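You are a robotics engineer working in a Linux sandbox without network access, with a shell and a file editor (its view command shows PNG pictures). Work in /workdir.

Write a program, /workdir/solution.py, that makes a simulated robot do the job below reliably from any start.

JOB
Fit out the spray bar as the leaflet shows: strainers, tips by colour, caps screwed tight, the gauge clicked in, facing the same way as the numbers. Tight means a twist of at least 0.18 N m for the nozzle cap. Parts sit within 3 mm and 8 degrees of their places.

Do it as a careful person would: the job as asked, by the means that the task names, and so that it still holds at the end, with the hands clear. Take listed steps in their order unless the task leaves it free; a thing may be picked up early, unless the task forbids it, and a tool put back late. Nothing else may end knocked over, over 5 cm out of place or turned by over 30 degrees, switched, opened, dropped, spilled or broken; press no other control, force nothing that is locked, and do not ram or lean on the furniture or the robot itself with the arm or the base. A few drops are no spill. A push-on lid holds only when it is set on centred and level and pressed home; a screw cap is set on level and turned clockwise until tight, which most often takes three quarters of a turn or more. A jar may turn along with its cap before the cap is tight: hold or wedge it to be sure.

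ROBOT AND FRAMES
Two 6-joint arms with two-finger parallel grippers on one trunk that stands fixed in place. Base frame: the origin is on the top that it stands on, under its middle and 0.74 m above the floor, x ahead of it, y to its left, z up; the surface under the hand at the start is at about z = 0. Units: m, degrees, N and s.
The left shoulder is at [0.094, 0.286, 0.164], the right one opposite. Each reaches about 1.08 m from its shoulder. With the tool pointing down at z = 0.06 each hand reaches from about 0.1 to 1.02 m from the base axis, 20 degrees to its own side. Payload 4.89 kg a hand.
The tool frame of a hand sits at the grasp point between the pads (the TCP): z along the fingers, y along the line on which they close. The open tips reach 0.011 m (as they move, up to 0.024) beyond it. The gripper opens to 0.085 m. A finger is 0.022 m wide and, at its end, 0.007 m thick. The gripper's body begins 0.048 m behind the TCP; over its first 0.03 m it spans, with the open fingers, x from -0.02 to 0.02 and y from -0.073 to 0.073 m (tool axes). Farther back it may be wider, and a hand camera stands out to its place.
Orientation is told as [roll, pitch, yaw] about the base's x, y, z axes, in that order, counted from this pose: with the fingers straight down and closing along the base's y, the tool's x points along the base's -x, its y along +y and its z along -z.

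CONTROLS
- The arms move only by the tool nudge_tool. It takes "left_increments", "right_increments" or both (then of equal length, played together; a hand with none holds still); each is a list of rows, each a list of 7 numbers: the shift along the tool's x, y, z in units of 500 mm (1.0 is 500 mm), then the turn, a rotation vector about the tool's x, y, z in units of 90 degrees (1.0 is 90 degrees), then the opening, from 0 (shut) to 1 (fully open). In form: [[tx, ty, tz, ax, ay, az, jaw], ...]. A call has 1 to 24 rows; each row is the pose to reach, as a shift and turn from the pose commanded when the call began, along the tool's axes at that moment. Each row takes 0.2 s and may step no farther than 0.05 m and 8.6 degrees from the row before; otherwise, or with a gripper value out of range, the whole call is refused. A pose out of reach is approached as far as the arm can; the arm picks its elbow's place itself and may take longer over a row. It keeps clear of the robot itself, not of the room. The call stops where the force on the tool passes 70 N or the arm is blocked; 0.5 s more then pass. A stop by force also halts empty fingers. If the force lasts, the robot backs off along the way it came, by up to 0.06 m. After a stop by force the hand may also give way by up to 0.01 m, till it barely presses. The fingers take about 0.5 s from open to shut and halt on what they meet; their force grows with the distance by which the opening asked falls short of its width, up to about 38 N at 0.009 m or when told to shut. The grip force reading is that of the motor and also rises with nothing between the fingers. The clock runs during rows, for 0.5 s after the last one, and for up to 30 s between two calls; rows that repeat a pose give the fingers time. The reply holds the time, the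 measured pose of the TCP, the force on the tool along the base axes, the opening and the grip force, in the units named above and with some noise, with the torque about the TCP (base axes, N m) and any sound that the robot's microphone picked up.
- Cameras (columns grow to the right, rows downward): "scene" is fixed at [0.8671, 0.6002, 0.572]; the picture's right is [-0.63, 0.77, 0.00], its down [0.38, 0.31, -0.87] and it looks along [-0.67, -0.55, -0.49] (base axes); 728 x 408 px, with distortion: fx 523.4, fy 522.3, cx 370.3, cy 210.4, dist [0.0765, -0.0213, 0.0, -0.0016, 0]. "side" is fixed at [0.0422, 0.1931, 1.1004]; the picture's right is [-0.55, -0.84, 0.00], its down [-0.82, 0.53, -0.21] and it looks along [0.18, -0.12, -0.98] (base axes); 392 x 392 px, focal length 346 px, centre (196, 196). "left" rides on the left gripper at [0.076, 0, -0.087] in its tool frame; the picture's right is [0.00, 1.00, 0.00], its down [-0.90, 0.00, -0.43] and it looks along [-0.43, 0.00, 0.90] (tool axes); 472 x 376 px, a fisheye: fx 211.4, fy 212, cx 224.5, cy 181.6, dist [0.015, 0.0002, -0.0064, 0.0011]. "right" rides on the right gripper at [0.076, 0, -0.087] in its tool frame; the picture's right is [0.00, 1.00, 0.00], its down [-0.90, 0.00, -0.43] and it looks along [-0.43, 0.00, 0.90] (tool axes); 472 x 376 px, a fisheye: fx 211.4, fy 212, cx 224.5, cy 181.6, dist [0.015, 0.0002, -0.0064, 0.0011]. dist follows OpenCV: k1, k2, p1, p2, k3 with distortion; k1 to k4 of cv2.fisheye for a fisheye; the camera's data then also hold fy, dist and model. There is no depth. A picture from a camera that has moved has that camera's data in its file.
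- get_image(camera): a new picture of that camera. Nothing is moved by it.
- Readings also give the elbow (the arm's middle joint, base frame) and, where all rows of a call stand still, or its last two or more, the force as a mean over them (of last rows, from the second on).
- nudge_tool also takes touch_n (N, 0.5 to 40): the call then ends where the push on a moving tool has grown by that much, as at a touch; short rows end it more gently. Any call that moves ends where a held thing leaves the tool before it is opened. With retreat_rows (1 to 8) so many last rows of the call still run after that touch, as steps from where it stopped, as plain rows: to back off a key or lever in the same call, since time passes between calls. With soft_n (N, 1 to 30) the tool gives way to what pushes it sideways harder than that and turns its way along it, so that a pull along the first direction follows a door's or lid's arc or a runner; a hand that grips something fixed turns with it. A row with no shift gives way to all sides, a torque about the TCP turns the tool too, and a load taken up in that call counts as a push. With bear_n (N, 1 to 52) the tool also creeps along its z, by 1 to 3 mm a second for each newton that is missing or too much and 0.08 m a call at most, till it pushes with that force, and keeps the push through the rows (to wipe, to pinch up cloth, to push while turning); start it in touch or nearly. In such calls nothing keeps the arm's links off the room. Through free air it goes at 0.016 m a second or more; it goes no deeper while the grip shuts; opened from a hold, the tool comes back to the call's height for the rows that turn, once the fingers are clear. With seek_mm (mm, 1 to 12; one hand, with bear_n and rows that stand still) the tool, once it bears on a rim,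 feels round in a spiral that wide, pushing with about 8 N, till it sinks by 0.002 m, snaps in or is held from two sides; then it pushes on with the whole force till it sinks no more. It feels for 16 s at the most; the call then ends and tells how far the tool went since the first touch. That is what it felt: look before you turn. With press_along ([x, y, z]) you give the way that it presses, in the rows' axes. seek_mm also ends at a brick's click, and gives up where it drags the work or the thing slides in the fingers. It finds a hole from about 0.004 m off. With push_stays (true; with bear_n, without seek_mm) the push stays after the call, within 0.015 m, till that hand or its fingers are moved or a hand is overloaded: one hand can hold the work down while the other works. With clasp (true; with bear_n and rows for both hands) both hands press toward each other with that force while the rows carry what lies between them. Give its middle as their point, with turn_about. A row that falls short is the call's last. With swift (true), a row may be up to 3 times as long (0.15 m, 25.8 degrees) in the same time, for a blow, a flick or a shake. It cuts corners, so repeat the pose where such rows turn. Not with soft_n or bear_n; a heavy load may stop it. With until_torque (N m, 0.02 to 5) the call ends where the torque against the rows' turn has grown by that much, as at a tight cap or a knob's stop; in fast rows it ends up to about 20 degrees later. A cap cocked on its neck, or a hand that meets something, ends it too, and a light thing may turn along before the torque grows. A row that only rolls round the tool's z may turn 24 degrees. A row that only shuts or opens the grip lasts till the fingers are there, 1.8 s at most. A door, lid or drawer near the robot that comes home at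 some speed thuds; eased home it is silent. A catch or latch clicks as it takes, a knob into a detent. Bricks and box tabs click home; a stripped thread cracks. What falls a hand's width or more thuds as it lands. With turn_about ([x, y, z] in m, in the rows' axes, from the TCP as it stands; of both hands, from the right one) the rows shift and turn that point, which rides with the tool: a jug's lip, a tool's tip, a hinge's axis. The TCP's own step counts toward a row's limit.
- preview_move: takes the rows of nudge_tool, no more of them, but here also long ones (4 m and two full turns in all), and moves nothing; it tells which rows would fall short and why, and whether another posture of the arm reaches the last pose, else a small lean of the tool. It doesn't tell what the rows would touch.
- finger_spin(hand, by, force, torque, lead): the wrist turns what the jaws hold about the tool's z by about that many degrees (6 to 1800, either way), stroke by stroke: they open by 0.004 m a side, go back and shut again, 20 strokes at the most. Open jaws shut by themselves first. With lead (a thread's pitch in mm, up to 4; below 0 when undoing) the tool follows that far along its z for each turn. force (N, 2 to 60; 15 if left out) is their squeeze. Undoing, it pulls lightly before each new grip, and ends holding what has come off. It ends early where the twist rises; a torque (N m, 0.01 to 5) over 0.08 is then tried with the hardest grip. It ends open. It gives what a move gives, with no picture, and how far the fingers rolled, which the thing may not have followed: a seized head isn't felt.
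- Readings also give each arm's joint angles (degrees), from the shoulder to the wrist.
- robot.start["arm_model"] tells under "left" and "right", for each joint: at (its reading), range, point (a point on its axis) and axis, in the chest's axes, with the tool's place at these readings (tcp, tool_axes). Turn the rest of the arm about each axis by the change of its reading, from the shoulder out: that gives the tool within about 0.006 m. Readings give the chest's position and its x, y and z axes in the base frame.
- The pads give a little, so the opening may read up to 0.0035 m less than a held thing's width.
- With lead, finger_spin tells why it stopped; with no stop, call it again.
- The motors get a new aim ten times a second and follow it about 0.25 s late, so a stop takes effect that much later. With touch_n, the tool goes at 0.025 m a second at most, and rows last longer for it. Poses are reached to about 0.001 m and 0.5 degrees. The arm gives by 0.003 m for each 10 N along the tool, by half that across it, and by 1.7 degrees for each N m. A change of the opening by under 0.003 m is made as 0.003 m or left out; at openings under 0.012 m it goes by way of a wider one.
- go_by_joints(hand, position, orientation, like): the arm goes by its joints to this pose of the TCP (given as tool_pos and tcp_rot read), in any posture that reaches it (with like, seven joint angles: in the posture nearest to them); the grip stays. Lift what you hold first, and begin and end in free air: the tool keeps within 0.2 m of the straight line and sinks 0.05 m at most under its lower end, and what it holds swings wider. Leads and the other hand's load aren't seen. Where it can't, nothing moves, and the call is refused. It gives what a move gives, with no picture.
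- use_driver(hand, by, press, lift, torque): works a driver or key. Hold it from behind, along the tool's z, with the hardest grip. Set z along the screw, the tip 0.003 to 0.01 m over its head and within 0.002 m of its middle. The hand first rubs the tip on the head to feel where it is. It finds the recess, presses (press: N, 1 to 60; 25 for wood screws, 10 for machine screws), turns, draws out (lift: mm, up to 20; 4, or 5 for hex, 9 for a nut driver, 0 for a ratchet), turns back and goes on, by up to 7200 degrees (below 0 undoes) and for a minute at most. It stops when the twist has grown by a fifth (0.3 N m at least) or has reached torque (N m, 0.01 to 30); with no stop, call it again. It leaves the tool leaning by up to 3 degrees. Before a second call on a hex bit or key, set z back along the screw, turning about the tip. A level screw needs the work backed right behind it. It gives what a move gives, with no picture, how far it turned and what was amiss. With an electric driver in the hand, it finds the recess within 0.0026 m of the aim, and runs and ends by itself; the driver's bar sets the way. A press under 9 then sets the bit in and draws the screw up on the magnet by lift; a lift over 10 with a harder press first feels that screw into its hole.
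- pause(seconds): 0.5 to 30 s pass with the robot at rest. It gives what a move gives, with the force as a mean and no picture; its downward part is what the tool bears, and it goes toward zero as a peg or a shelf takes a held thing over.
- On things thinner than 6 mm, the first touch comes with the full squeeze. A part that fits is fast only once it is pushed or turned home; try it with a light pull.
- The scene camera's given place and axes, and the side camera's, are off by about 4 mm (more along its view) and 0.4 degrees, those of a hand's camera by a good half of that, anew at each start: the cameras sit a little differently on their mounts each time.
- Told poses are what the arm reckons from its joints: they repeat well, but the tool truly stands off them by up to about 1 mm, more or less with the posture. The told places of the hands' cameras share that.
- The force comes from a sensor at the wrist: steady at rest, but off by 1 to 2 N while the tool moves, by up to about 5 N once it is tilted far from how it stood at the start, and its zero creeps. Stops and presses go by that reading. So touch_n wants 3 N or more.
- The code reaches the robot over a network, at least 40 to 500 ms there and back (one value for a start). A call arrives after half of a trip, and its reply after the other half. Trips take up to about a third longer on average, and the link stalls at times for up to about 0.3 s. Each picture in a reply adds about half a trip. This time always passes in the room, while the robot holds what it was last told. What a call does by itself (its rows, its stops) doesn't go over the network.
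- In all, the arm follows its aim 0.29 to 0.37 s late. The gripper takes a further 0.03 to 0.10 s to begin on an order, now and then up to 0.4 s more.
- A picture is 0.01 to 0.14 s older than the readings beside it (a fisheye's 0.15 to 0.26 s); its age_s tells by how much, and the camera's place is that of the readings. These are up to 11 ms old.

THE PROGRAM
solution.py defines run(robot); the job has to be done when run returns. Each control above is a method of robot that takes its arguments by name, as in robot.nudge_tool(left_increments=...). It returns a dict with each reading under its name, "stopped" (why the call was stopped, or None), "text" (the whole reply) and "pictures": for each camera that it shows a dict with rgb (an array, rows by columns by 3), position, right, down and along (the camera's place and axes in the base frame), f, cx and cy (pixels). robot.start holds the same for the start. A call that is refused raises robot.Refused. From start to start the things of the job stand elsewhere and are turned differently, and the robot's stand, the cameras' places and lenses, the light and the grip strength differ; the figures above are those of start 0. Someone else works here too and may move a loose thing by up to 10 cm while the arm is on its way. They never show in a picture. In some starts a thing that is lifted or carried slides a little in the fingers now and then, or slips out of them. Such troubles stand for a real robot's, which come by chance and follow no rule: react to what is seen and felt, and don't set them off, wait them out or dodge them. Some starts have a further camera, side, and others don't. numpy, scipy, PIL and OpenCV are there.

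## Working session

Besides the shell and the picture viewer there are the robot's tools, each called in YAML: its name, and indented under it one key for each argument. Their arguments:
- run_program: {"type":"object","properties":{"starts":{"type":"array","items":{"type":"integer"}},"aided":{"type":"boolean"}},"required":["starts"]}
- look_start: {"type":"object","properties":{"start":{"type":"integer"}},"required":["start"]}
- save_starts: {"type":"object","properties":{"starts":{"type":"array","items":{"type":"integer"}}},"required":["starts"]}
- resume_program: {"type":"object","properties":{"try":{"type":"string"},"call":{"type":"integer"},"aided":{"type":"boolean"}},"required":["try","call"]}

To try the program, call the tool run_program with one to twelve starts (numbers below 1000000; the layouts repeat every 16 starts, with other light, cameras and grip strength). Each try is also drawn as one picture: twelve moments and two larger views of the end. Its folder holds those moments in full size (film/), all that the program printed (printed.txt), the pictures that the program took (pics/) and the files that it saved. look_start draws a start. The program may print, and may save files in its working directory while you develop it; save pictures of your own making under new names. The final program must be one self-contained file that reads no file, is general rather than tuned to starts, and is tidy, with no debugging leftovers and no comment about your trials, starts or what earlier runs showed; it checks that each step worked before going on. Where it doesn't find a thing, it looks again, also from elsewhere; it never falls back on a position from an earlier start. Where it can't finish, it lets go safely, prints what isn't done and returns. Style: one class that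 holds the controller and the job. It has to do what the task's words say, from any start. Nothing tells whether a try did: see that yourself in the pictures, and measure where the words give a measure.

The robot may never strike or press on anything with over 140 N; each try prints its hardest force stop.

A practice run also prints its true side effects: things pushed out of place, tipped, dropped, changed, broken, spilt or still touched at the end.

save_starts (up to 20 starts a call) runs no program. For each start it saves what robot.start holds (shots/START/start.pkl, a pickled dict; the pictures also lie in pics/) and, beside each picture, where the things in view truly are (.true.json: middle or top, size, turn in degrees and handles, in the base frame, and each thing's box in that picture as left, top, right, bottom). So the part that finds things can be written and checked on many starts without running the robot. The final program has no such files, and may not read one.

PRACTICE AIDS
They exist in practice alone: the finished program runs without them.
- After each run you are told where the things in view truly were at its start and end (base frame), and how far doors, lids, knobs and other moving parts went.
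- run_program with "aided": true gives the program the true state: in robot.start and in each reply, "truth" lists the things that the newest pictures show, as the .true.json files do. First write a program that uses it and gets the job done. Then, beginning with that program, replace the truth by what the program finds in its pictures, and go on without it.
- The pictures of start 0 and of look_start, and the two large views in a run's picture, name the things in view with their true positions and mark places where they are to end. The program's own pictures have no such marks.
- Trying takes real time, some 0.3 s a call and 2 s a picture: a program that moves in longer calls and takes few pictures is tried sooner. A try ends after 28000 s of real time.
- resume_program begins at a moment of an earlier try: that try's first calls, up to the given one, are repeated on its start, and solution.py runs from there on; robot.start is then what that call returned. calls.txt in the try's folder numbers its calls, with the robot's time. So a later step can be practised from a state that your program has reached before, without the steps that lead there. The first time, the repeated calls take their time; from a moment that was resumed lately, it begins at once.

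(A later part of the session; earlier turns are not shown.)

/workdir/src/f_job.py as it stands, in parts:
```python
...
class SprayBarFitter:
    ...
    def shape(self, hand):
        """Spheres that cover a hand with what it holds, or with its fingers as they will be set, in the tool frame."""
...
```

run_program:
  starts: [112,113,114,115,116,117,118,119,124,125,126,127]

```text
start 112: the program ran to its end; ended at 1055 s after 348 calls; force stops 0; side effects: none; picture: runs/029_start112/film.png
truly, at the start (base frame, m): nozzle strainer middle [0.185, 0.381, 0.012], turned -31.0 degrees; spray tip middle [0.345, 0.271, 0.018], turned -90.0 degrees; nozzle strainer middle [0.396, 0.356, 0.012], turned 11.0 degrees; spray tip middle [0.321, 0.422, 0.009], turned 70.0 degrees; nozzle strainer middle [0.156, 0.131, 0.012], turned 176.0 degrees; spray tip middle [0.42, 0.239, 0.012], turned 71.0 degrees; nozzle strainer middle [0.182, 0.234, 0.012], turned 30.0 degrees; spray tip middle [0.495, 0.237, 0.012], turned 176.0 degrees; nozzle cap middle [0.182, -0.168, 0.01], turned 21.0 degrees; nozzle cap middle [0.199, -0.384, 0.018], turned -96.0 degrees; nozzle cap middle [0.277, -0.344, 0.018], turned -85.0 degrees; nozzle cap middle [0.259, -0.403, 0.018], turned -74.0 degrees; pressure gauge middle [0.449, -0.082, 0.011], turned 140.0 degrees; leaflet middle [0.641, 0.008, 0.133], turned -89.0 degrees; black tip block middle [0.345, 0.295, 0.006], turned -90.0 degrees; white strainer block middle [0.255, 0.295, 0.007], turned -90.0 degrees
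truly, at the end (base frame, m): nozzle strainer middle [0.3, -0.11, 0.066], turned 14.0 degrees; spray tip middle [0.3, 0.085, 0.084], turned -75.0 degrees; nozzle strainer middle [0.3, 0.085, 0.066], turned -90.0 degrees; spray tip middle [0.3, 0.02, 0.084], turned 26.0 degrees; nozzle strainer middle [0.3, 0.02, 0.066], turned 69.0 degrees; spray tip middle [0.301, -0.045, 0.084], turned -80.0 degrees; nozzle strainer middle [0.3, -0.045, 0.066], turned -76.0 degrees; spray tip middle [0.3, -0.11, 0.084], turned 71.0 degrees; nozzle cap middle [0.3, 0.02, 0.074], turned 85.0 degrees; nozzle cap middle [0.3, 0.085, 0.074], turned -109.0 degrees; nozzle cap middle [0.3, -0.045, 0.074], turned -15.0 degrees; nozzle cap middle [0.3, -0.11, 0.074], turned -92.0 degrees; pressure gauge middle [0.3, -0.172, 0.095], turned -90.0 degrees; blue gauge block middle [0.425, -0.32, 0.011], turned -90.0 degrees; black tip block middle [0.345, 0.295, 0.006], turned -90.0 degrees; white kitting board middle [0.238, -0.364, 0.006], turned -107.0 degrees

start 113: the program ran to its end; ended at 1084 s after 349 calls; force stops 0; side effects: none; picture: runs/029_start113/film.png
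truly, at the start (base frame, m): nozzle strainer middle [0.27, 0.512, 0.012], turned 139.0 degrees; spray tip middle [0.422, 0.351, 0.012], turned -45.0 degrees; nozzle strainer middle [0.106, 0.229, 0.012], turned -84.0 degrees; spray tip middle [0.349, 0.537, 0.012], turned 14.0 degrees; nozzle strainer middle [0.255, 0.321, 0.017], turned -90.0 degrees; spray tip middle [0.345, 0.273, 0.018], turned -90.0 degrees; nozzle strainer middle [0.191, 0.201, 0.012], turned -171.0 degrees; spray tip middle [0.398, 0.276, 0.012], turned 114.0 degrees; nozzle cap middle [0.216, -0.163, 0.018], turned 6.0 degrees; nozzle cap middle [0.191, -0.369, 0.01], turned -118.0 degrees; nozzle cap middle [0.282, -0.177, 0.018], turned -95.0 degrees; nozzle cap middle [0.259, -0.372, 0.01], turned 94.0 degrees; pressure gauge middle [0.488, -0.341, 0.011], turned 169.0 degrees; leaflet middle [0.539, 0.056, 0.133], turned -89.0 degrees; black tip block middle [0.345, 0.345, 0.006], turned -90.0 degrees; white strainer block middle [0.255, 0.345, 0.007], turned -90.0 degrees
truly, at the end (base frame, m): nozzle strainer middle [0.3, 0.005, 0.066], turned -43.0 degrees; spray tip middle [0.3, 0.135, 0.084], turned -31.0 degrees; nozzle strainer middle [0.301, -0.06, 0.066], turned 164.0 degrees; spray tip middle [0.3, 0.07, 0.084], turned -177.0 degrees; nozzle strainer middle [0.3, 0.135, 0.066], turned -75.0 degrees; spray tip middle [0.301, 0.005, 0.084], turned 135.0 degrees; nozzle strainer middle [0.3, 0.07, 0.066], turned -61.0 degrees; spray tip middle [0.301, -0.06, 0.084], turned -39.0 degrees; nozzle cap middle [0.3, 0.005, 0.074], turned 89.0 degrees; nozzle cap middle [0.3, 0.07, 0.074], turned -95.0 degrees; nozzle cap middle [0.3, -0.06, 0.074], turned -23.0 degrees;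 nozzle cap middle [0.3, 0.135, 0.074], turned 86.0 degrees; pressure gauge middle [0.3, -0.122, 0.095], turned -90.0 degrees; black tip block middle [0.345, 0.345, 0.006], turned -90.0 degrees; blue gauge block middle [0.425, -0.27, 0.011], turned -90.0 degrees; white strainer block middle [0.255, 0.345, 0.007], turned -90.0 degrees
Trying again: the fingers missed the strainer.

start 114: the program ran to its end; ended at 1101 s after 366 calls; force stops 0; side effects: none; picture: runs/029_start114/film.png
truly, at the start (base frame, m): nozzle strainer middle [0.097, 0.239, 0.017], turned -56.0 degrees; spray tip middle [0.381, 0.15, 0.012], turned -75.0 degrees; nozzle strainer middle [0.123, 0.199, 0.017], turned -56.0 degrees; spray tip middle [0.227, 0.328, 0.012], turned -75.0 degrees; nozzle strainer middle [0.15, 0.159, 0.017], turned -56.0 degrees; spray tip middle [0.275, 0.095, 0.012], turned -76.0 degrees; nozzle strainer middle [0.2, 0.066, 0.008], turned -168.0 degrees; spray tip middle [0.356, 0.266, 0.012], turned 128.0 degrees; nozzle cap middle [0.363, -0.261, 0.01], turned -19.0 degrees; nozzle cap middle [0.171, -0.37, 0.018], turned 167.0 degrees; nozzle cap middle [0.239, -0.348, 0.018], turned -72.0 degrees; nozzle cap middle [0.478, -0.417, 0.01], turned 72.0 degrees; pressure gauge middle [0.434, -0.273, 0.011], turned 16.0 degrees; leaflet middle [0.596, -0.154, 0.133], turned -91.0 degrees; blue gauge block middle [0.375, -0.37, 0.011], turned -90.0 degrees; black tip block middle [0.295, 0.245, 0.006], turned -90.0 degrees
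truly, at the end (base frame, m): nozzle strainer middle [0.25, -0.095, 0.066], turned -175.0 degrees; spray tip middle [0.25, -0.16, 0.084], turned 119.0 degrees; nozzle strainer middle [0.25, -0.03, 0.066], turned -15.0 degrees; spray tip middle [0.25, -0.03, 0.084], turned -166.0 degrees; nozzle strainer middle [0.25, 0.035, 0.066], turned -150.0 degrees; spray tip middle [0.25, -0.095, 0.084], turned 136.0 degrees; nozzle strainer middle [0.25, -0.16, 0.066], turned 117.0 degrees; spray tip middle [0.251, 0.035, 0.084], turned -8.0 degrees; nozzle cap middle [0.25, -0.16, 0.074], turned -22.0 degrees; nozzle cap middle [0.25, -0.03, 0.074], turned 115.0 degrees; nozzle cap middle [0.25, 0.035, 0.074], turned 116.0 degrees; nozzle cap middle [0.25, -0.095, 0.074], turned -125.0 degrees; pressure gauge middle [0.25, -0.222, 0.095], turned -90.0 degrees; blue gauge block middle [0.375, -0.37, 0.011], turned -90.0 degrees; white kitting board middle [0.206, -0.377, 0.006], turned -94.0 degrees; black tip block middle [0.295, 0.245, 0.006], turned -90.0 degrees
Trying again: no grip reaches the green tip.

start 115: the program ran to its end; ended at 1017 s after 331 calls; force stops 0; side effects: none; picture: runs/029_start115/film.png
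truly, at the start (base frame, m): nozzle strainer middle [0.18, 0.359, 0.012], turned -4.0 degrees; spray tip middle [0.439, 0.236, 0.018], turned -91.0 degrees; nozzle strainer middle [0.276, 0.296, 0.017], turned -94.0 degrees; spray tip middle [0.475, 0.333, 0.011], turned 67.0 degrees; nozzle strainer middle [0.272, 0.248, 0.017], turned -94.0 degrees; spray tip middle [0.357, 0.178, 0.012], turned 11.0 degrees; nozzle strainer middle [0.113, 0.147, 0.012], turned 3.0 degrees; spray tip middle [0.356, 0.247, 0.012], turned 23.0 degrees; nozzle cap middle [0.262, -0.199, 0.01], turned 21.0 degrees; nozzle cap middle [0.05, -0.26, 0.01], turned 106.0 degrees; nozzle cap middle [0.326, -0.345, 0.018], turned 85.0 degrees; nozzle cap middle [0.189, -0.461, 0.01], turned 129.0 degrees; pressure gauge middle [0.433, -0.374, 0.035], turned 92.0 degrees; black tip block middle [0.439, 0.26, 0.006], turned -91.0 degrees; leaflet middle [0.596, -0.026, 0.133], turned -86.0 degrees; white strainer block middle [0.274, 0.272, 0.007], turned -94.0 degrees
truly, at the end (base frame, m): spray tip middle [0.3, 0.085, 0.084], turned 103.0 degrees; spray tip middle [0.3, 0.019, 0.084], turned -125.0 degrees; spray tip middle [0.3, -0.045, 0.084], turned -123.0 degrees; nozzle strainer middle [0.301, -0.045, 0.066], turned -86.0 degrees; spray tip middle [0.3, -0.11, 0.084], turned -143.0 degrees; nozzle cap middle [0.3, -0.045, 0.074], turned 109.0 degrees; nozzle cap middle [0.3, -0.11, 0.074], turned 101.0 degrees; nozzle cap middle [0.3, 0.085, 0.074], turned -143.0 degrees; nozzle cap middle [0.3, 0.02, 0.074], turned 11.0 degrees; pressure gauge middle [0.3, -0.172, 0.095], turned -89.0 degrees; blue gauge block middle [0.425, -0.32, 0.011], turned -90.0 degrees; white kitting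 board middle [0.295, -0.32, 0.006], turned -90.0 degrees; black tip block middle [0.439, 0.26, 0.006], turned -91.0 degrees; white strainer block middle [0.274, 0.272, 0.007], turned -94.0 degrees

start 116: the program ran to its end; ended at 1113 s after 346 calls; force stops 0; side effects: none; picture: runs/029_start116/film.png
truly, at the start (base frame, m): nozzle strainer middle [0.189, 0.394, 0.017], turned -68.0 degrees; spray tip middle [0.343, 0.198, 0.018], turned -51.0 degrees; nozzle strainer middle [0.207, 0.349, 0.017], turned -68.0 degrees; spray tip middle [0.324, 0.436, 0.012], turned 93.0 degrees; nozzle strainer middle [0.175, 0.293, 0.008], turned 143.0 degrees; spray tip middle [0.386, 0.076, 0.012], turned 179.0 degrees; nozzle strainer middle [0.18, 0.187, 0.012], turned -159.0 degrees; spray tip middle [0.508, 0.259, 0.012], turned 99.0 degrees; nozzle cap middle [0.233, -0.094, 0.01], turned 150.0 degrees; nozzle cap middle [0.283, -0.345, 0.018], turned 16.0 degrees; nozzle cap middle [0.247, -0.206, 0.01], turned -91.0 degrees; nozzle cap middle [0.344, -0.368, 0.018], turned 26.0 degrees; pressure gauge middle [0.474, -0.406, 0.011], turned 117.0 degrees; leaflet middle [0.593, -0.108, 0.133], turned -89.0 degrees; blue gauge block middle [0.425, -0.32, 0.011], turned -90.0 degrees
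truly, at the end (base frame, m): nozzle strainer middle [0.3, -0.045, 0.066], turned -38.0 degrees; spray tip middle [0.299, 0.085, 0.084], turned -66.0 degrees; nozzle strainer middle [0.299, 0.085, 0.066], turned 174.0 degrees; spray tip middle [0.3, 0.02, 0.084], turned 48.0 degrees; nozzle strainer middle [0.3, -0.11, 0.066], turned -80.0 degrees; spray tip middle [0.3, -0.045, 0.084], turned 149.0 degrees; nozzle strainer middle [0.3, 0.02, 0.066], turned -72.0 degrees; spray tip middle [0.299, -0.11, 0.084], turned 24.0 degrees; nozzle cap middle [0.3, -0.045, 0.074], turned 175.0 degrees; nozzle cap middle [0.3, 0.02, 0.074], turned -12.0 degrees; nozzle cap middle [0.3, -0.11, 0.074], turned -124.0 degrees; nozzle cap middle [0.3, 0.085, 0.074], turned 133.0 degrees; pressure gauge middle [0.301, -0.172, 0.095], turned -90.0 degrees; blue gauge block middle [0.425, -0.32, 0.011], turned -90.0 degrees; white kitting board middle [0.297, -0.345, 0.006], turned -102.0 degrees; black tip block middle [0.339, 0.27, 0.006], turned -87.0 degrees

start 117: the program ran to its end; ended at 1185 s after 397 calls; force stops 0; side effects: none; picture: runs/029_start117/film.png
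truly, at the start (base frame, m): nozzle strainer middle [0.301, 0.429, 0.012], turned -154.0 degrees; spray tip middle [0.278, 0.175, 0.012], turned -33.0 degrees; nozzle strainer middle [0.276, 0.225, 0.012], turned 97.0 degrees; spray tip middle [0.532, 0.358, 0.012], turned -78.0 degrees; nozzle strainer middle [0.16, 0.247, 0.017], turned -68.0 degrees; spray tip middle [0.424, 0.225, 0.012], turned 74.0 degrees; nozzle strainer middle [0.177, 0.202, 0.017], turned -68.0 degrees; spray tip middle [0.542, 0.271, 0.012], turned -39.0 degrees; nozzle cap middle [0.201, -0.289, 0.018], turned -117.0 degrees; nozzle cap middle [0.181, -0.364, 0.018], turned 69.0 degrees; nozzle cap middle [0.288, -0.265, 0.01], turned 21.0 degrees; nozzle cap middle [0.414, -0.431, 0.01], turned -103.0 degrees; pressure gauge middle [0.557, -0.336, 0.011], turned 125.0 degrees; leaflet middle [0.583, 0.014, 0.133], turned -83.0 degrees; black tip block middle [0.345, 0.295, 0.006], turned -90.0 degrees; blue gauge block middle [0.425, -0.32, 0.011], turned -90.0 degrees
truly, at the end (base frame, m): nozzle strainer middle [0.3, -0.045, 0.066], turned -172.0 degrees; spray tip middle [0.3, 0.085, 0.084], turned -153.0 degrees; nozzle strainer middle [0.3, 0.02, 0.066], turned 123.0 degrees; spray tip middle [0.3, 0.02, 0.084], turned -108.0 degrees; spray tip middle [0.299, -0.045, 0.084], turned -32.0 degrees; nozzle strainer middle [0.3, 0.085, 0.066], turned 30.0 degrees; spray tip middle [0.3, -0.11, 0.084], turned 154.0 degrees; nozzle cap middle [0.3, 0.085, 0.074], turned 13.0 degrees; nozzle cap middle [0.3, -0.045, 0.074], turned 150.0 degrees; nozzle cap middle [0.3, -0.11, 0.074], turned -80.0 degrees; nozzle cap middle [0.3, 0.02, 0.074], turned 175.0 degrees; pressure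 gauge middle [0.3, -0.173, 0.095], turned -90.0 degrees; blue gauge block middle [0.425, -0.32, 0.011], turned -90.0 degrees; black tip block middle [0.345, 0.295, 0.006], turned -90.0 degrees; white kitting board middle [0.215, -0.331, 0.006], turned -117.0 degrees
Trying again: the red tip slipped out of the fingers.
Trying again: the gauge doesn't go in.

start 118: the program ran to its end; ended at 1243 s after 362 calls; force stops 0; side effects: none; picture: runs/029_start118/film.png
truly, at the start (base frame, m): nozzle strainer middle [0.211, 0.419, 0.012], turned -94.0 degrees; spray tip middle [0.345, 0.271, 0.018], turned -90.0 degrees; nozzle strainer middle [0.154, 0.332, 0.012], turned -170.0 degrees; spray tip middle [0.497, 0.351, 0.012], turned -175.0 degrees; nozzle strainer middle [0.255, 0.271, 0.017], turned -90.0 degrees; spray tip middle [0.345, 0.223, 0.018], turned -90.0 degrees; nozzle strainer middle [0.032, 0.135, 0.012], turned -19.0 degrees; spray tip middle [0.399, 0.296, 0.012], turned -25.0 degrees; nozzle cap middle [0.129, -0.23, 0.018], turned -27.0 degrees; nozzle cap middle [0.183, -0.382, 0.01], turned -63.0 degrees; nozzle cap middle [0.242, -0.217, 0.018], turned 121.0 degrees; nozzle cap middle [0.362, -0.407, 0.01], turned 86.0 degrees; pressure gauge middle [0.334, -0.318, 0.011], turned 144.0 degrees; leaflet middle [0.569, -0.082, 0.133], turned -90.0 degrees; blue gauge block middle [0.395, -0.252, 0.011], turned -70.0 degrees; black tip block middle [0.345, 0.295, 0.006], turned -90.0 degrees
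truly, at the end (base frame, m): spray tip middle [0.301, 0.085, 0.084], turned -16.0 degrees; spray tip middle [0.3, 0.02, 0.084], turned 5.0 degrees; spray tip middle [0.3, -0.046, 0.084], turned -15.0 degrees; spray tip middle [0.301, -0.11, 0.084], turned 153.0 degrees; nozzle cap middle [0.3, -0.045, 0.074], turned -123.0 degrees; nozzle cap middle [0.3, 0.02, 0.074], turned -171.0 degrees; nozzle cap middle [0.3, -0.11, 0.074], turned -170.0 degrees; nozzle cap middle [0.3, 0.085, 0.074], turned -105.0 degrees; pressure gauge middle [0.3, -0.172, 0.095], turned -91.0 degrees; black tip block middle [0.345, 0.295, 0.006], turned -90.0 degrees; blue gauge block middle [0.395, -0.252, 0.011], turned -70.0 degrees; white strainer block middle [0.255, 0.295, 0.007], turned -90.0 degrees

start 119: the program ran to its end; ended at 1225 s after 393 calls; force stops 0; side effects: none; picture: runs/029_start119/film.png
truly, at the start (base frame, m): nozzle strainer middle [0.182, 0.319, 0.012], turned -113.0 degrees; spray tip middle [0.168, 0.044, 0.012], turned 176.0 degrees; nozzle strainer middle [0.14, 0.109, 0.012], turned 156.0 degrees; spray tip middle [0.243, 0.331, 0.012], turned 119.0 degrees; nozzle strainer middle [0.154, 0.198, 0.012], turned -85.0 degrees; spray tip middle [0.32, 0.106, 0.009], turned -91.0 degrees; nozzle strainer middle [0.129, 0.021, 0.012], turned -5.0 degrees; spray tip middle [0.417, 0.207, 0.009], turned 88.0 degrees; nozzle cap middle [0.075, -0.263, 0.01], turned -57.0 degrees; nozzle cap middle [0.273, -0.439, 0.018], turned -75.0 degrees; nozzle cap middle [0.336, -0.413, 0.018], turned -65.0 degrees; nozzle cap middle [0.362, -0.548, 0.01], turned 155.0 degrees; pressure gauge middle [0.539, -0.324, 0.011], turned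 -90.0 degrees; leaflet middle [0.582, -0.063, 0.133], turned -83.0 degrees; blue gauge block middle [0.425, -0.42, 0.011], turned -90.0 degrees; black tip block middle [0.359, 0.201, 0.006], turned -84.0 degrees
truly, at the end (base frame, m): nozzle strainer middle [0.3, -0.015, 0.066], turned -53.0 degrees; spray tip middle [0.3, -0.015, 0.084], turned -110.0 degrees; nozzle strainer middle [0.3, -0.21, 0.066], turned -164.0 degrees; spray tip middle [0.299, -0.08, 0.084], turned 119.0 degrees; nozzle strainer middle [0.299, -0.08, 0.066], turned 142.0 degrees; spray tip middle [0.3, -0.145, 0.084], turned 27.0 degrees; nozzle strainer middle [0.3, -0.145, 0.066], turned -151.0 degrees; spray tip middle [0.299, -0.21, 0.084], turned 31.0 degrees; nozzle cap middle [0.3, -0.21, 0.074], turned -153.0 degrees; nozzle cap middle [0.3, -0.08, 0.074], turned -6.0 degrees; nozzle cap middle [0.3, -0.015, 0.074], turned 50.0 degrees; nozzle cap middle [0.3, -0.145, 0.074], turned -167.0 degrees; pressure gauge middle [0.3, -0.272, 0.095], turned -90.0 degrees; blue gauge block middle [0.425, -0.42, 0.011], turned -90.0 degrees; white kitting board middle [0.301, -0.406, 0.006], turned -86.0 degrees

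start 124: the program ran to its end; ended at 1075 s after 343 calls; force stops 0; side effects: none; picture: runs/029_start124/film.png
truly, at the start (base frame, m): nozzle strainer middle [0.357, 0.436, 0.012], turned 116.0 degrees; spray tip middle [0.453, 0.16, 0.018], turned -98.0 degrees; nozzle strainer middle [0.209, 0.33, 0.012], turned -91.0 degrees; spray tip middle [0.383, 0.388, 0.012], turned 83.0 degrees; nozzle strainer middle [0.199, 0.272, 0.012], turned 17.0 degrees; spray tip middle [0.333, 0.21, 0.012], turned -76.0 degrees; nozzle strainer middle [0.255, 0.223, 0.017], turned -90.0 degrees; spray tip middle [0.358, 0.326, 0.012], turned 158.0 degrees; nozzle cap middle [0.207, -0.24, 0.018], turned -39.0 degrees; nozzle cap middle [0.148, -0.305, 0.018], turned -93.0 degrees; nozzle cap middle [0.407, -0.165, 0.01], turned -108.0 degrees; nozzle cap middle [0.208, -0.32, 0.018], turned -71.0 degrees; pressure gauge middle [0.434, -0.459, 0.011], turned -15.0 degrees; leaflet middle [0.625, -0.057, 0.133], turned -93.0 degrees; black tip block middle [0.456, 0.183, 0.006], turned -98.0 degrees; white strainer block middle [0.255, 0.295, 0.007], turned -90.0 degrees
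truly, at the end (base frame, m): nozzle strainer middle [0.3, 0.021, 0.066], turned -61.0 degrees; spray tip middle [0.3, 0.085, 0.084], turned -8.0 degrees; nozzle strainer middle [0.3, -0.11, 0.066], turned -11.0 degrees; spray tip middle [0.3, 0.02, 0.084], turned 101.0 degrees; spray tip middle [0.3, -0.045, 0.084], turned -166.0 degrees; nozzle strainer middle [0.3, 0.085, 0.066], turned -179.0 degrees; spray tip middle [0.3, -0.11, 0.084], turned -143.0 degrees; nozzle cap middle [0.3, -0.11, 0.074], turned -59.0 degrees; nozzle cap middle [0.3, 0.085, 0.074], turned 54.0 degrees; nozzle cap middle [0.3, -0.045, 0.074], turned -111.0 degrees; nozzle cap middle [0.3, 0.02, 0.074], turned -153.0 degrees; pressure gauge middle [0.3, -0.172, 0.095], turned -90.0 degrees; blue gauge block middle [0.425, -0.32, 0.011], turned -90.0 degrees; white strainer block middle [0.255, 0.295, 0.007], turned -90.0 degrees
Trying again: the yellow tip isn't where it was seen.

start 125: the program ran to its end; ended at 1070 s after 332 calls; force stops 0; side effects: none; picture: runs/029_start125/film.png
truly, at the start (base frame, m): nozzle strainer middle [0.195, 0.328, 0.012], turned 172.0 degrees; spray tip middle [0.338, 0.161, 0.012], turned 15.0 degrees; nozzle strainer middle [0.288, 0.328, 0.012], turned 111.0 degrees; spray tip middle [0.425, 0.361, 0.012], turned 31.0 degrees; nozzle strainer middle [0.074, 0.115, 0.012], turned -156.0 degrees; spray tip middle [0.382, 0.054, 0.012], turned -75.0 degrees; nozzle strainer middle [0.381, 0.118, 0.012], turned -20.0 degrees; spray tip middle [0.306, 0.276, 0.012], turned -79.0 degrees; nozzle cap middle [0.146, -0.156, 0.01], turned -86.0 degrees; nozzle cap middle [0.215, -0.386, 0.018], turned -78.0 degrees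; nozzle cap middle [0.413, -0.229, 0.01], turned 109.0 degrees; nozzle cap middle [0.277, -0.384, 0.018], turned -56.0 degrees; pressure gauge middle [0.576, -0.239, 0.011], turned -23.0 degrees; leaflet middle [0.537, 0.07, 0.133], turned -82.0 degrees; blue gauge block middle [0.425, -0.32, 0.011], turned -90.0 degrees; black tip block middle [0.345, 0.295, 0.006], turned -90.0 degrees
truly, at the end (base frame, m): nozzle strainer middle [0.3, -0.045, 0.066], turned 124.0 degrees; spray tip middle [0.3, -0.111, 0.084], turned 15.0 degrees; nozzle strainer middle [0.3, 0.085, 0.066], turned 107.0 degrees; spray tip middle [0.3, 0.019, 0.084], turned -134.0 degrees; nozzle strainer middle [0.3, -0.11, 0.066], turned 87.0 degrees; spray tip middle [0.3, -0.046, 0.084], turned 136.0 degrees; nozzle strainer middle [0.3, 0.02, 0.066], turned -156.0 degrees; spray tip middle [0.3, 0.085, 0.084], turned 146.0 degrees; nozzle cap middle [0.3, -0.045, 0.074], turned -20.0 degrees; nozzle cap middle [0.3, 0.02, 0.074], turned -55.0 degrees; nozzle cap middle [0.3, -0.11, 0.074], turned -5.0 degrees; nozzle cap middle [0.3, 0.085, 0.074], turned -108.0 degrees; pressure gauge middle [0.3, -0.172, 0.095], turned -90.0 degrees; blue gauge block middle [0.425, -0.32, 0.011], turned -90.0 degrees; black tip block middle [0.345, 0.295, 0.006], turned -90.0 degrees; white kitting board middle [0.246, -0.354, 0.006], turned -89.0 degrees

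start 126: the program ran to its end; ended at 999 s after 328 calls; force stops 0; side effects: none; picture: runs/029_start126/film.png
truly, at the start (base frame, m): nozzle strainer middle [0.332, 0.404, 0.012], turned 102.0 degrees; spray tip middle [0.305, 0.288, 0.012], turned -80.0 degrees; nozzle strainer middle [0.194, 0.349, 0.012], turned -114.0 degrees; spray tip middle [0.338, 0.348, 0.011], turned 87.0 degrees; nozzle strainer middle [0.067, 0.168, 0.012], turned -44.0 degrees; spray tip middle [0.219, 0.067, 0.012], turned -40.0 degrees; nozzle strainer middle [0.196, 0.221, 0.012], turned -71.0 degrees; spray tip middle [0.38, 0.282, 0.018], turned -84.0 degrees; nozzle cap middle [0.159, -0.207, 0.018], turned 31.0 degrees; nozzle cap middle [0.156, -0.276, 0.018], turned -90.0 degrees; nozzle cap middle [0.229, -0.227, 0.018], turned -79.0 degrees; nozzle cap middle [0.31, -0.44, 0.01], turned 40.0 degrees; pressure gauge middle [0.525, -0.264, 0.011], turned -36.0 degrees; leaflet middle [0.589, 0.055, 0.133], turned -105.0 degrees; black tip block middle [0.383, 0.258, 0.006], turned -84.0 degrees; white strainer block middle [0.255, 0.295, 0.007], turned -90.0 degrees
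truly, at the end (base frame, m): nozzle strainer middle [0.3, 0.085, 0.066], turned 121.0 degrees; spray tip middle [0.3, -0.111, 0.084], turned 144.0 degrees; nozzle strainer middle [0.3, -0.045, 0.066], turned -177.0 degrees; spray tip middle [0.301, 0.02, 0.084], turned 63.0 degrees; nozzle strainer middle [0.3, -0.11, 0.066], turned -135.0 degrees; spray tip middle [0.3, -0.045, 0.084], turned -55.0 degrees; nozzle strainer middle [0.3, 0.02, 0.066], turned -42.0 degrees; spray tip middle [0.3, 0.085, 0.084], turned -174.0 degrees; nozzle cap middle [0.3, -0.11, 0.074], turned -97.0 degrees; nozzle cap middle [0.3, -0.045, 0.074], turned -49.0 degrees; nozzle cap middle [0.3, 0.085, 0.074], turned 139.0 degrees; nozzle cap middle [0.3, 0.02, 0.074], turned 122.0 degrees; pressure gauge middle [0.301, -0.172, 0.095], turned -90.0 degrees; blue gauge block middle [0.425, -0.32, 0.011], turned -90.0 degrees; black tip block middle [0.383, 0.258, 0.006], turned -84.0 degrees; white strainer block middle [0.255, 0.295, 0.007], turned -90.0 degrees

start 127: the program ran to its end; ended at 1031 s after 318 calls; force stops 0; side effects: none; picture: runs/029_start127/film.png
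truly, at the start (base frame, m): nozzle strainer middle [0.201, 0.405, 0.012], turned 150.0 degrees; spray tip middle [0.394, 0.265, 0.012], turned 176.0 degrees; nozzle strainer middle [0.167, 0.308, 0.012], turned -73.0 degrees; spray tip middle [0.421, 0.386, 0.012], turned -103.0 degrees; nozzle strainer middle [0.184, 0.259, 0.012], turned 64.0 degrees; spray tip middle [0.333, 0.121, 0.012], turned -28.0 degrees; nozzle strainer middle [0.195, 0.079, 0.012], turned 39.0 degrees; spray tip middle [0.403, 0.335, 0.012], turned -110.0 degrees; nozzle cap middle [0.14, -0.199, 0.01], turned -153.0 degrees; nozzle cap middle [0.049, -0.189, 0.01], turned -11.0 degrees; nozzle cap middle [0.374, -0.093, 0.01], turned 50.0 degrees; nozzle cap middle [0.326, -0.351, 0.018], turned -57.0 degrees; pressure gauge middle [0.438, -0.276, 0.011], turned 32.0 degrees; leaflet middle [0.569, 0.044, 0.133], turned -106.0 degrees; black tip block middle [0.345, 0.295, 0.006], turned -90.0 degrees; blue gauge block middle [0.449, -0.353, 0.011], turned -81.0 degrees
truly, at the end (base frame, m): nozzle strainer middle [0.3, -0.045, 0.066], turned 47.0 degrees; spray tip middle [0.3, -0.111, 0.084], turned -139.0 degrees; nozzle strainer middle [0.3, -0.11, 0.066], turned -101.0 degrees; spray tip middle [0.299, 0.02, 0.084], turned -58.0 degrees; nozzle strainer middle [0.3, 0.02, 0.066], turned -45.0 degrees; spray tip middle [0.3, -0.044, 0.084], turned -179.0 degrees; nozzle strainer middle [0.3, 0.085, 0.066], turned 40.0 degrees; spray tip middle [0.299, 0.085, 0.084], turned -96.0 degrees; nozzle cap middle [0.3, 0.085, 0.074], turned 163.0 degrees; nozzle cap middle [0.3, -0.045, 0.074], turned -31.0 degrees; nozzle cap middle [0.3, 0.02, 0.074], turned -179.0 degrees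; nozzle cap middle [0.3, -0.11, 0.074], turned 19.0 degrees; pressure gauge middle [0.3, -0.172, 0.095], turned -90.0 degrees; blue gauge block middle [0.449, -0.353, 0.011], turned -81.0 degrees; black tip block middle [0.345, 0.295, 0.006], turned -90.0 degrees; white kitting board middle [0.295, -0.32, 0.006], turned -90.0 degrees
```

View /workdir/runs/029_start118/film.png

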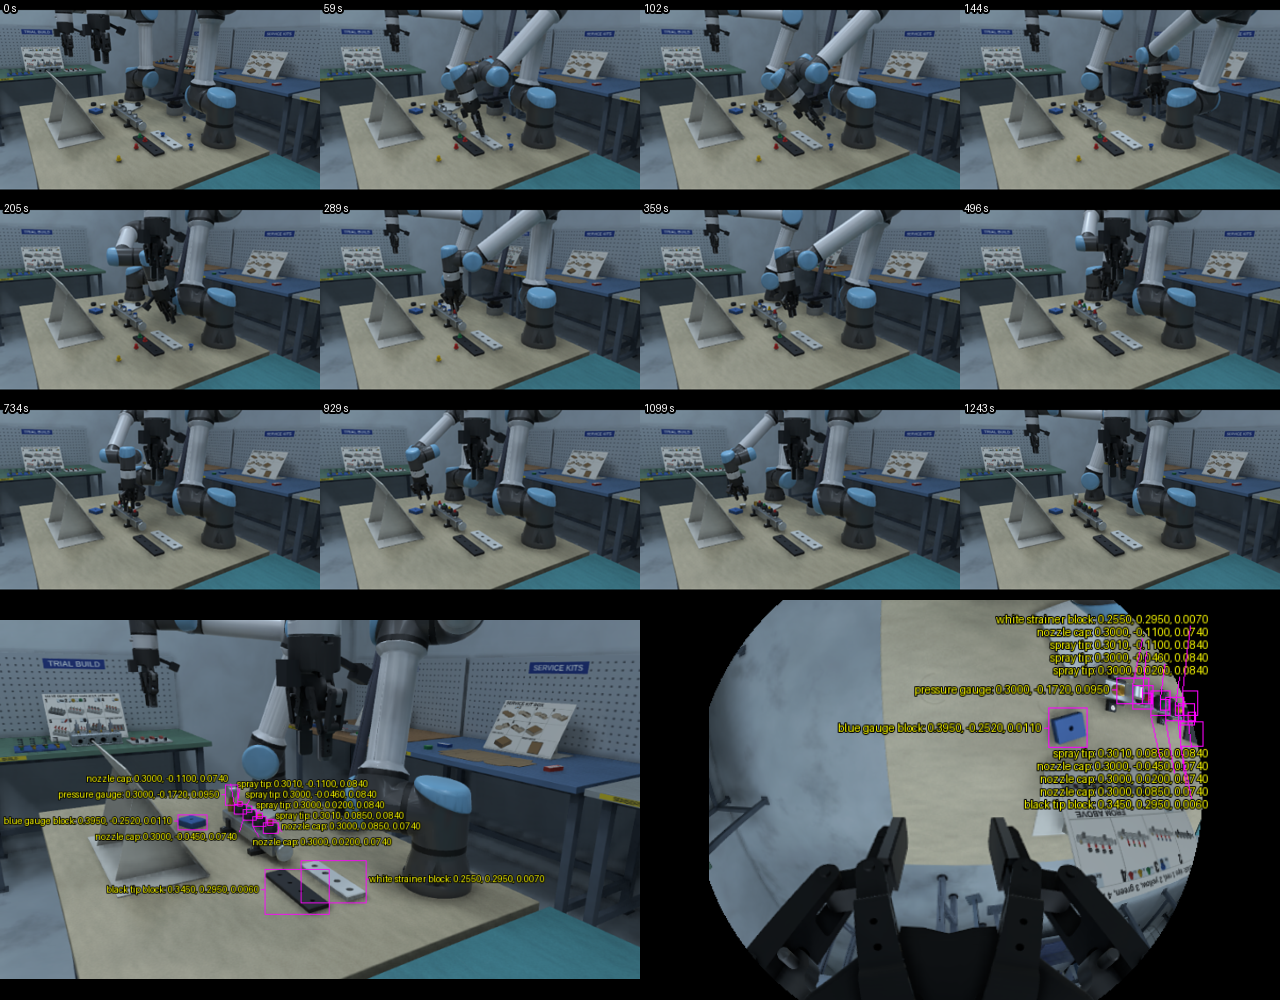

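```bash
cd /workdir; cp -r src src_029; cp solution.py src_029/solution_final_029.txt; ls runs/029_start118 runs/029_start118/film; ls runs/029_start118/pics | wc -l; tail -5 runs/029_start118/calls.txt | cut -c1-200
```

```text
runs/029_start118:
calls.txt
film
film.png
pics
printed.txt
solution.py

runs/029_start118/film:
00_0s.png
01_59s.png
02_102s.png
03_144s.png
04_205s.png
05_289s.png
06_359s.png
07_496s.png
08_734s.png
09_929s.png
10_1099s.png
11_1243s.png
176
358 1230.3 s nudge_tool
359 1233.7 s nudge_tool
360 1236.2 s nudge_tool
361 1238.3 s nudge_tool
362 1243.0 s nudge_tool
```

```bash
cd /workdir; cat > dev/t62.py <<'E'
import sys,glob,json,cv2,numpy as np
run=sys.argv[1]; tiles=[]
for d in sorted(glob.glob(f'runs/{run}_start*')):
    f=sorted(glob.glob(d+'/film/11_*.png'))[0]; im=cv2.imread(f); h,w=im.shape[:2]
    s=w/728
    c=im[int(170*s):int(290*s),int(215*s):int(385*s)]
    c=cv2.resize(c,(425,300),interpolation=cv2.INTER_CUBIC); c=np.clip(c*(150/np.percentile(c,70)),0,255).astype(np.uint8)
    cv2.putText(c,d.split('start')[1],(5,20),0,0.7,(0,0,255),2); tiles.append(c)
while len(tiles)%3: tiles.append(tiles[0]*0)
cv2.imwrite('v/ends.png',np.vstack([np.hstack(tiles[i:i+3]) for i in range(0,len(tiles),3)])); print(h,w)
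E
python3 dev/t62.py 029
```

```text
400 640
```

View /workdir/v/ends.png

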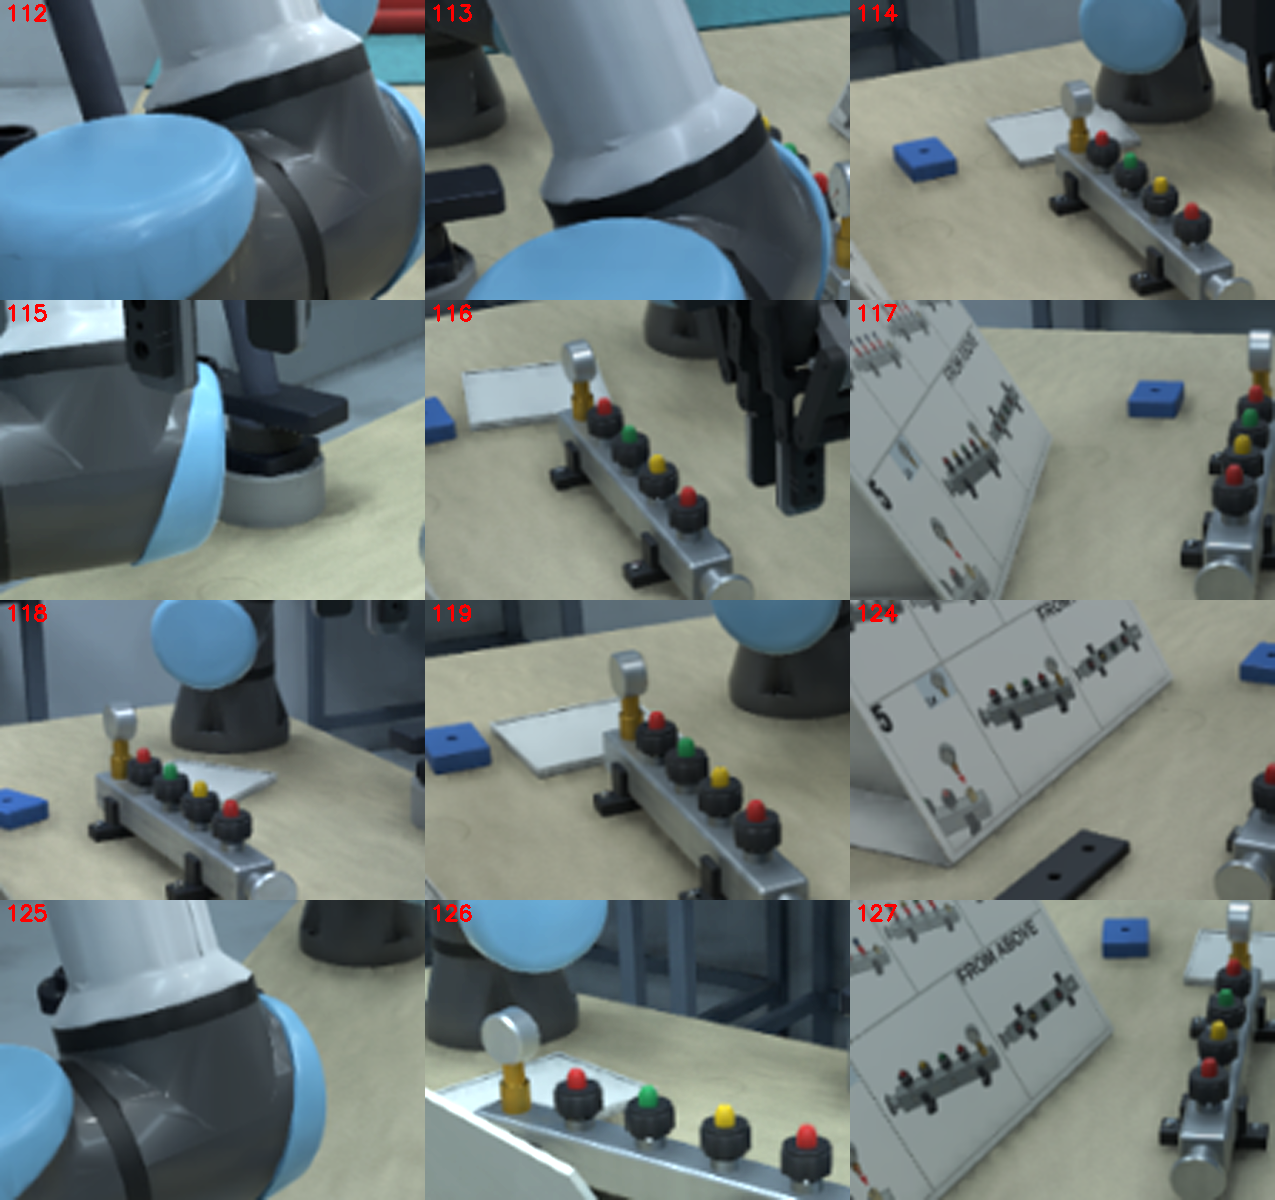

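```bash
cd /workdir; ls runs/029_start112/pics | tail -8; cat > dev/t63.py <<'E'
import sys,glob,json,cv2,numpy as np
run=sys.argv[1]; tiles=[]
for s in sys.argv[2:]:
    d=f'runs/{run}_start{s}'; fs=sorted(glob.glob(d+'/pics/*.png'),key=lambda f:int(f.split('/')[-1].split('_')[0]))
    for f in (fs[-9],fs[-5],fs[-1]):
        c=cv2.imread(f); c=cv2.resize(c,(425,338)); c=np.clip(c*(160/np.percentile(c,80)),0,255).astype(np.uint8)
        cv2.putText(c,s,(5,20),0,0.7,(0,0,255),2); tiles.append(c)
cv2.imwrite('v/ends.png',np.vstack([np.hstack(tiles[i:i+3]) for i in range(0,len(tiles),3)]))
E
python3 dev/t63.py 029 112 113 115 124 125
```

```text
380_left.json
380_left.png
382_left.json
382_left.png
390_left.json
390_left.png
392_left.json
392_left.png
```

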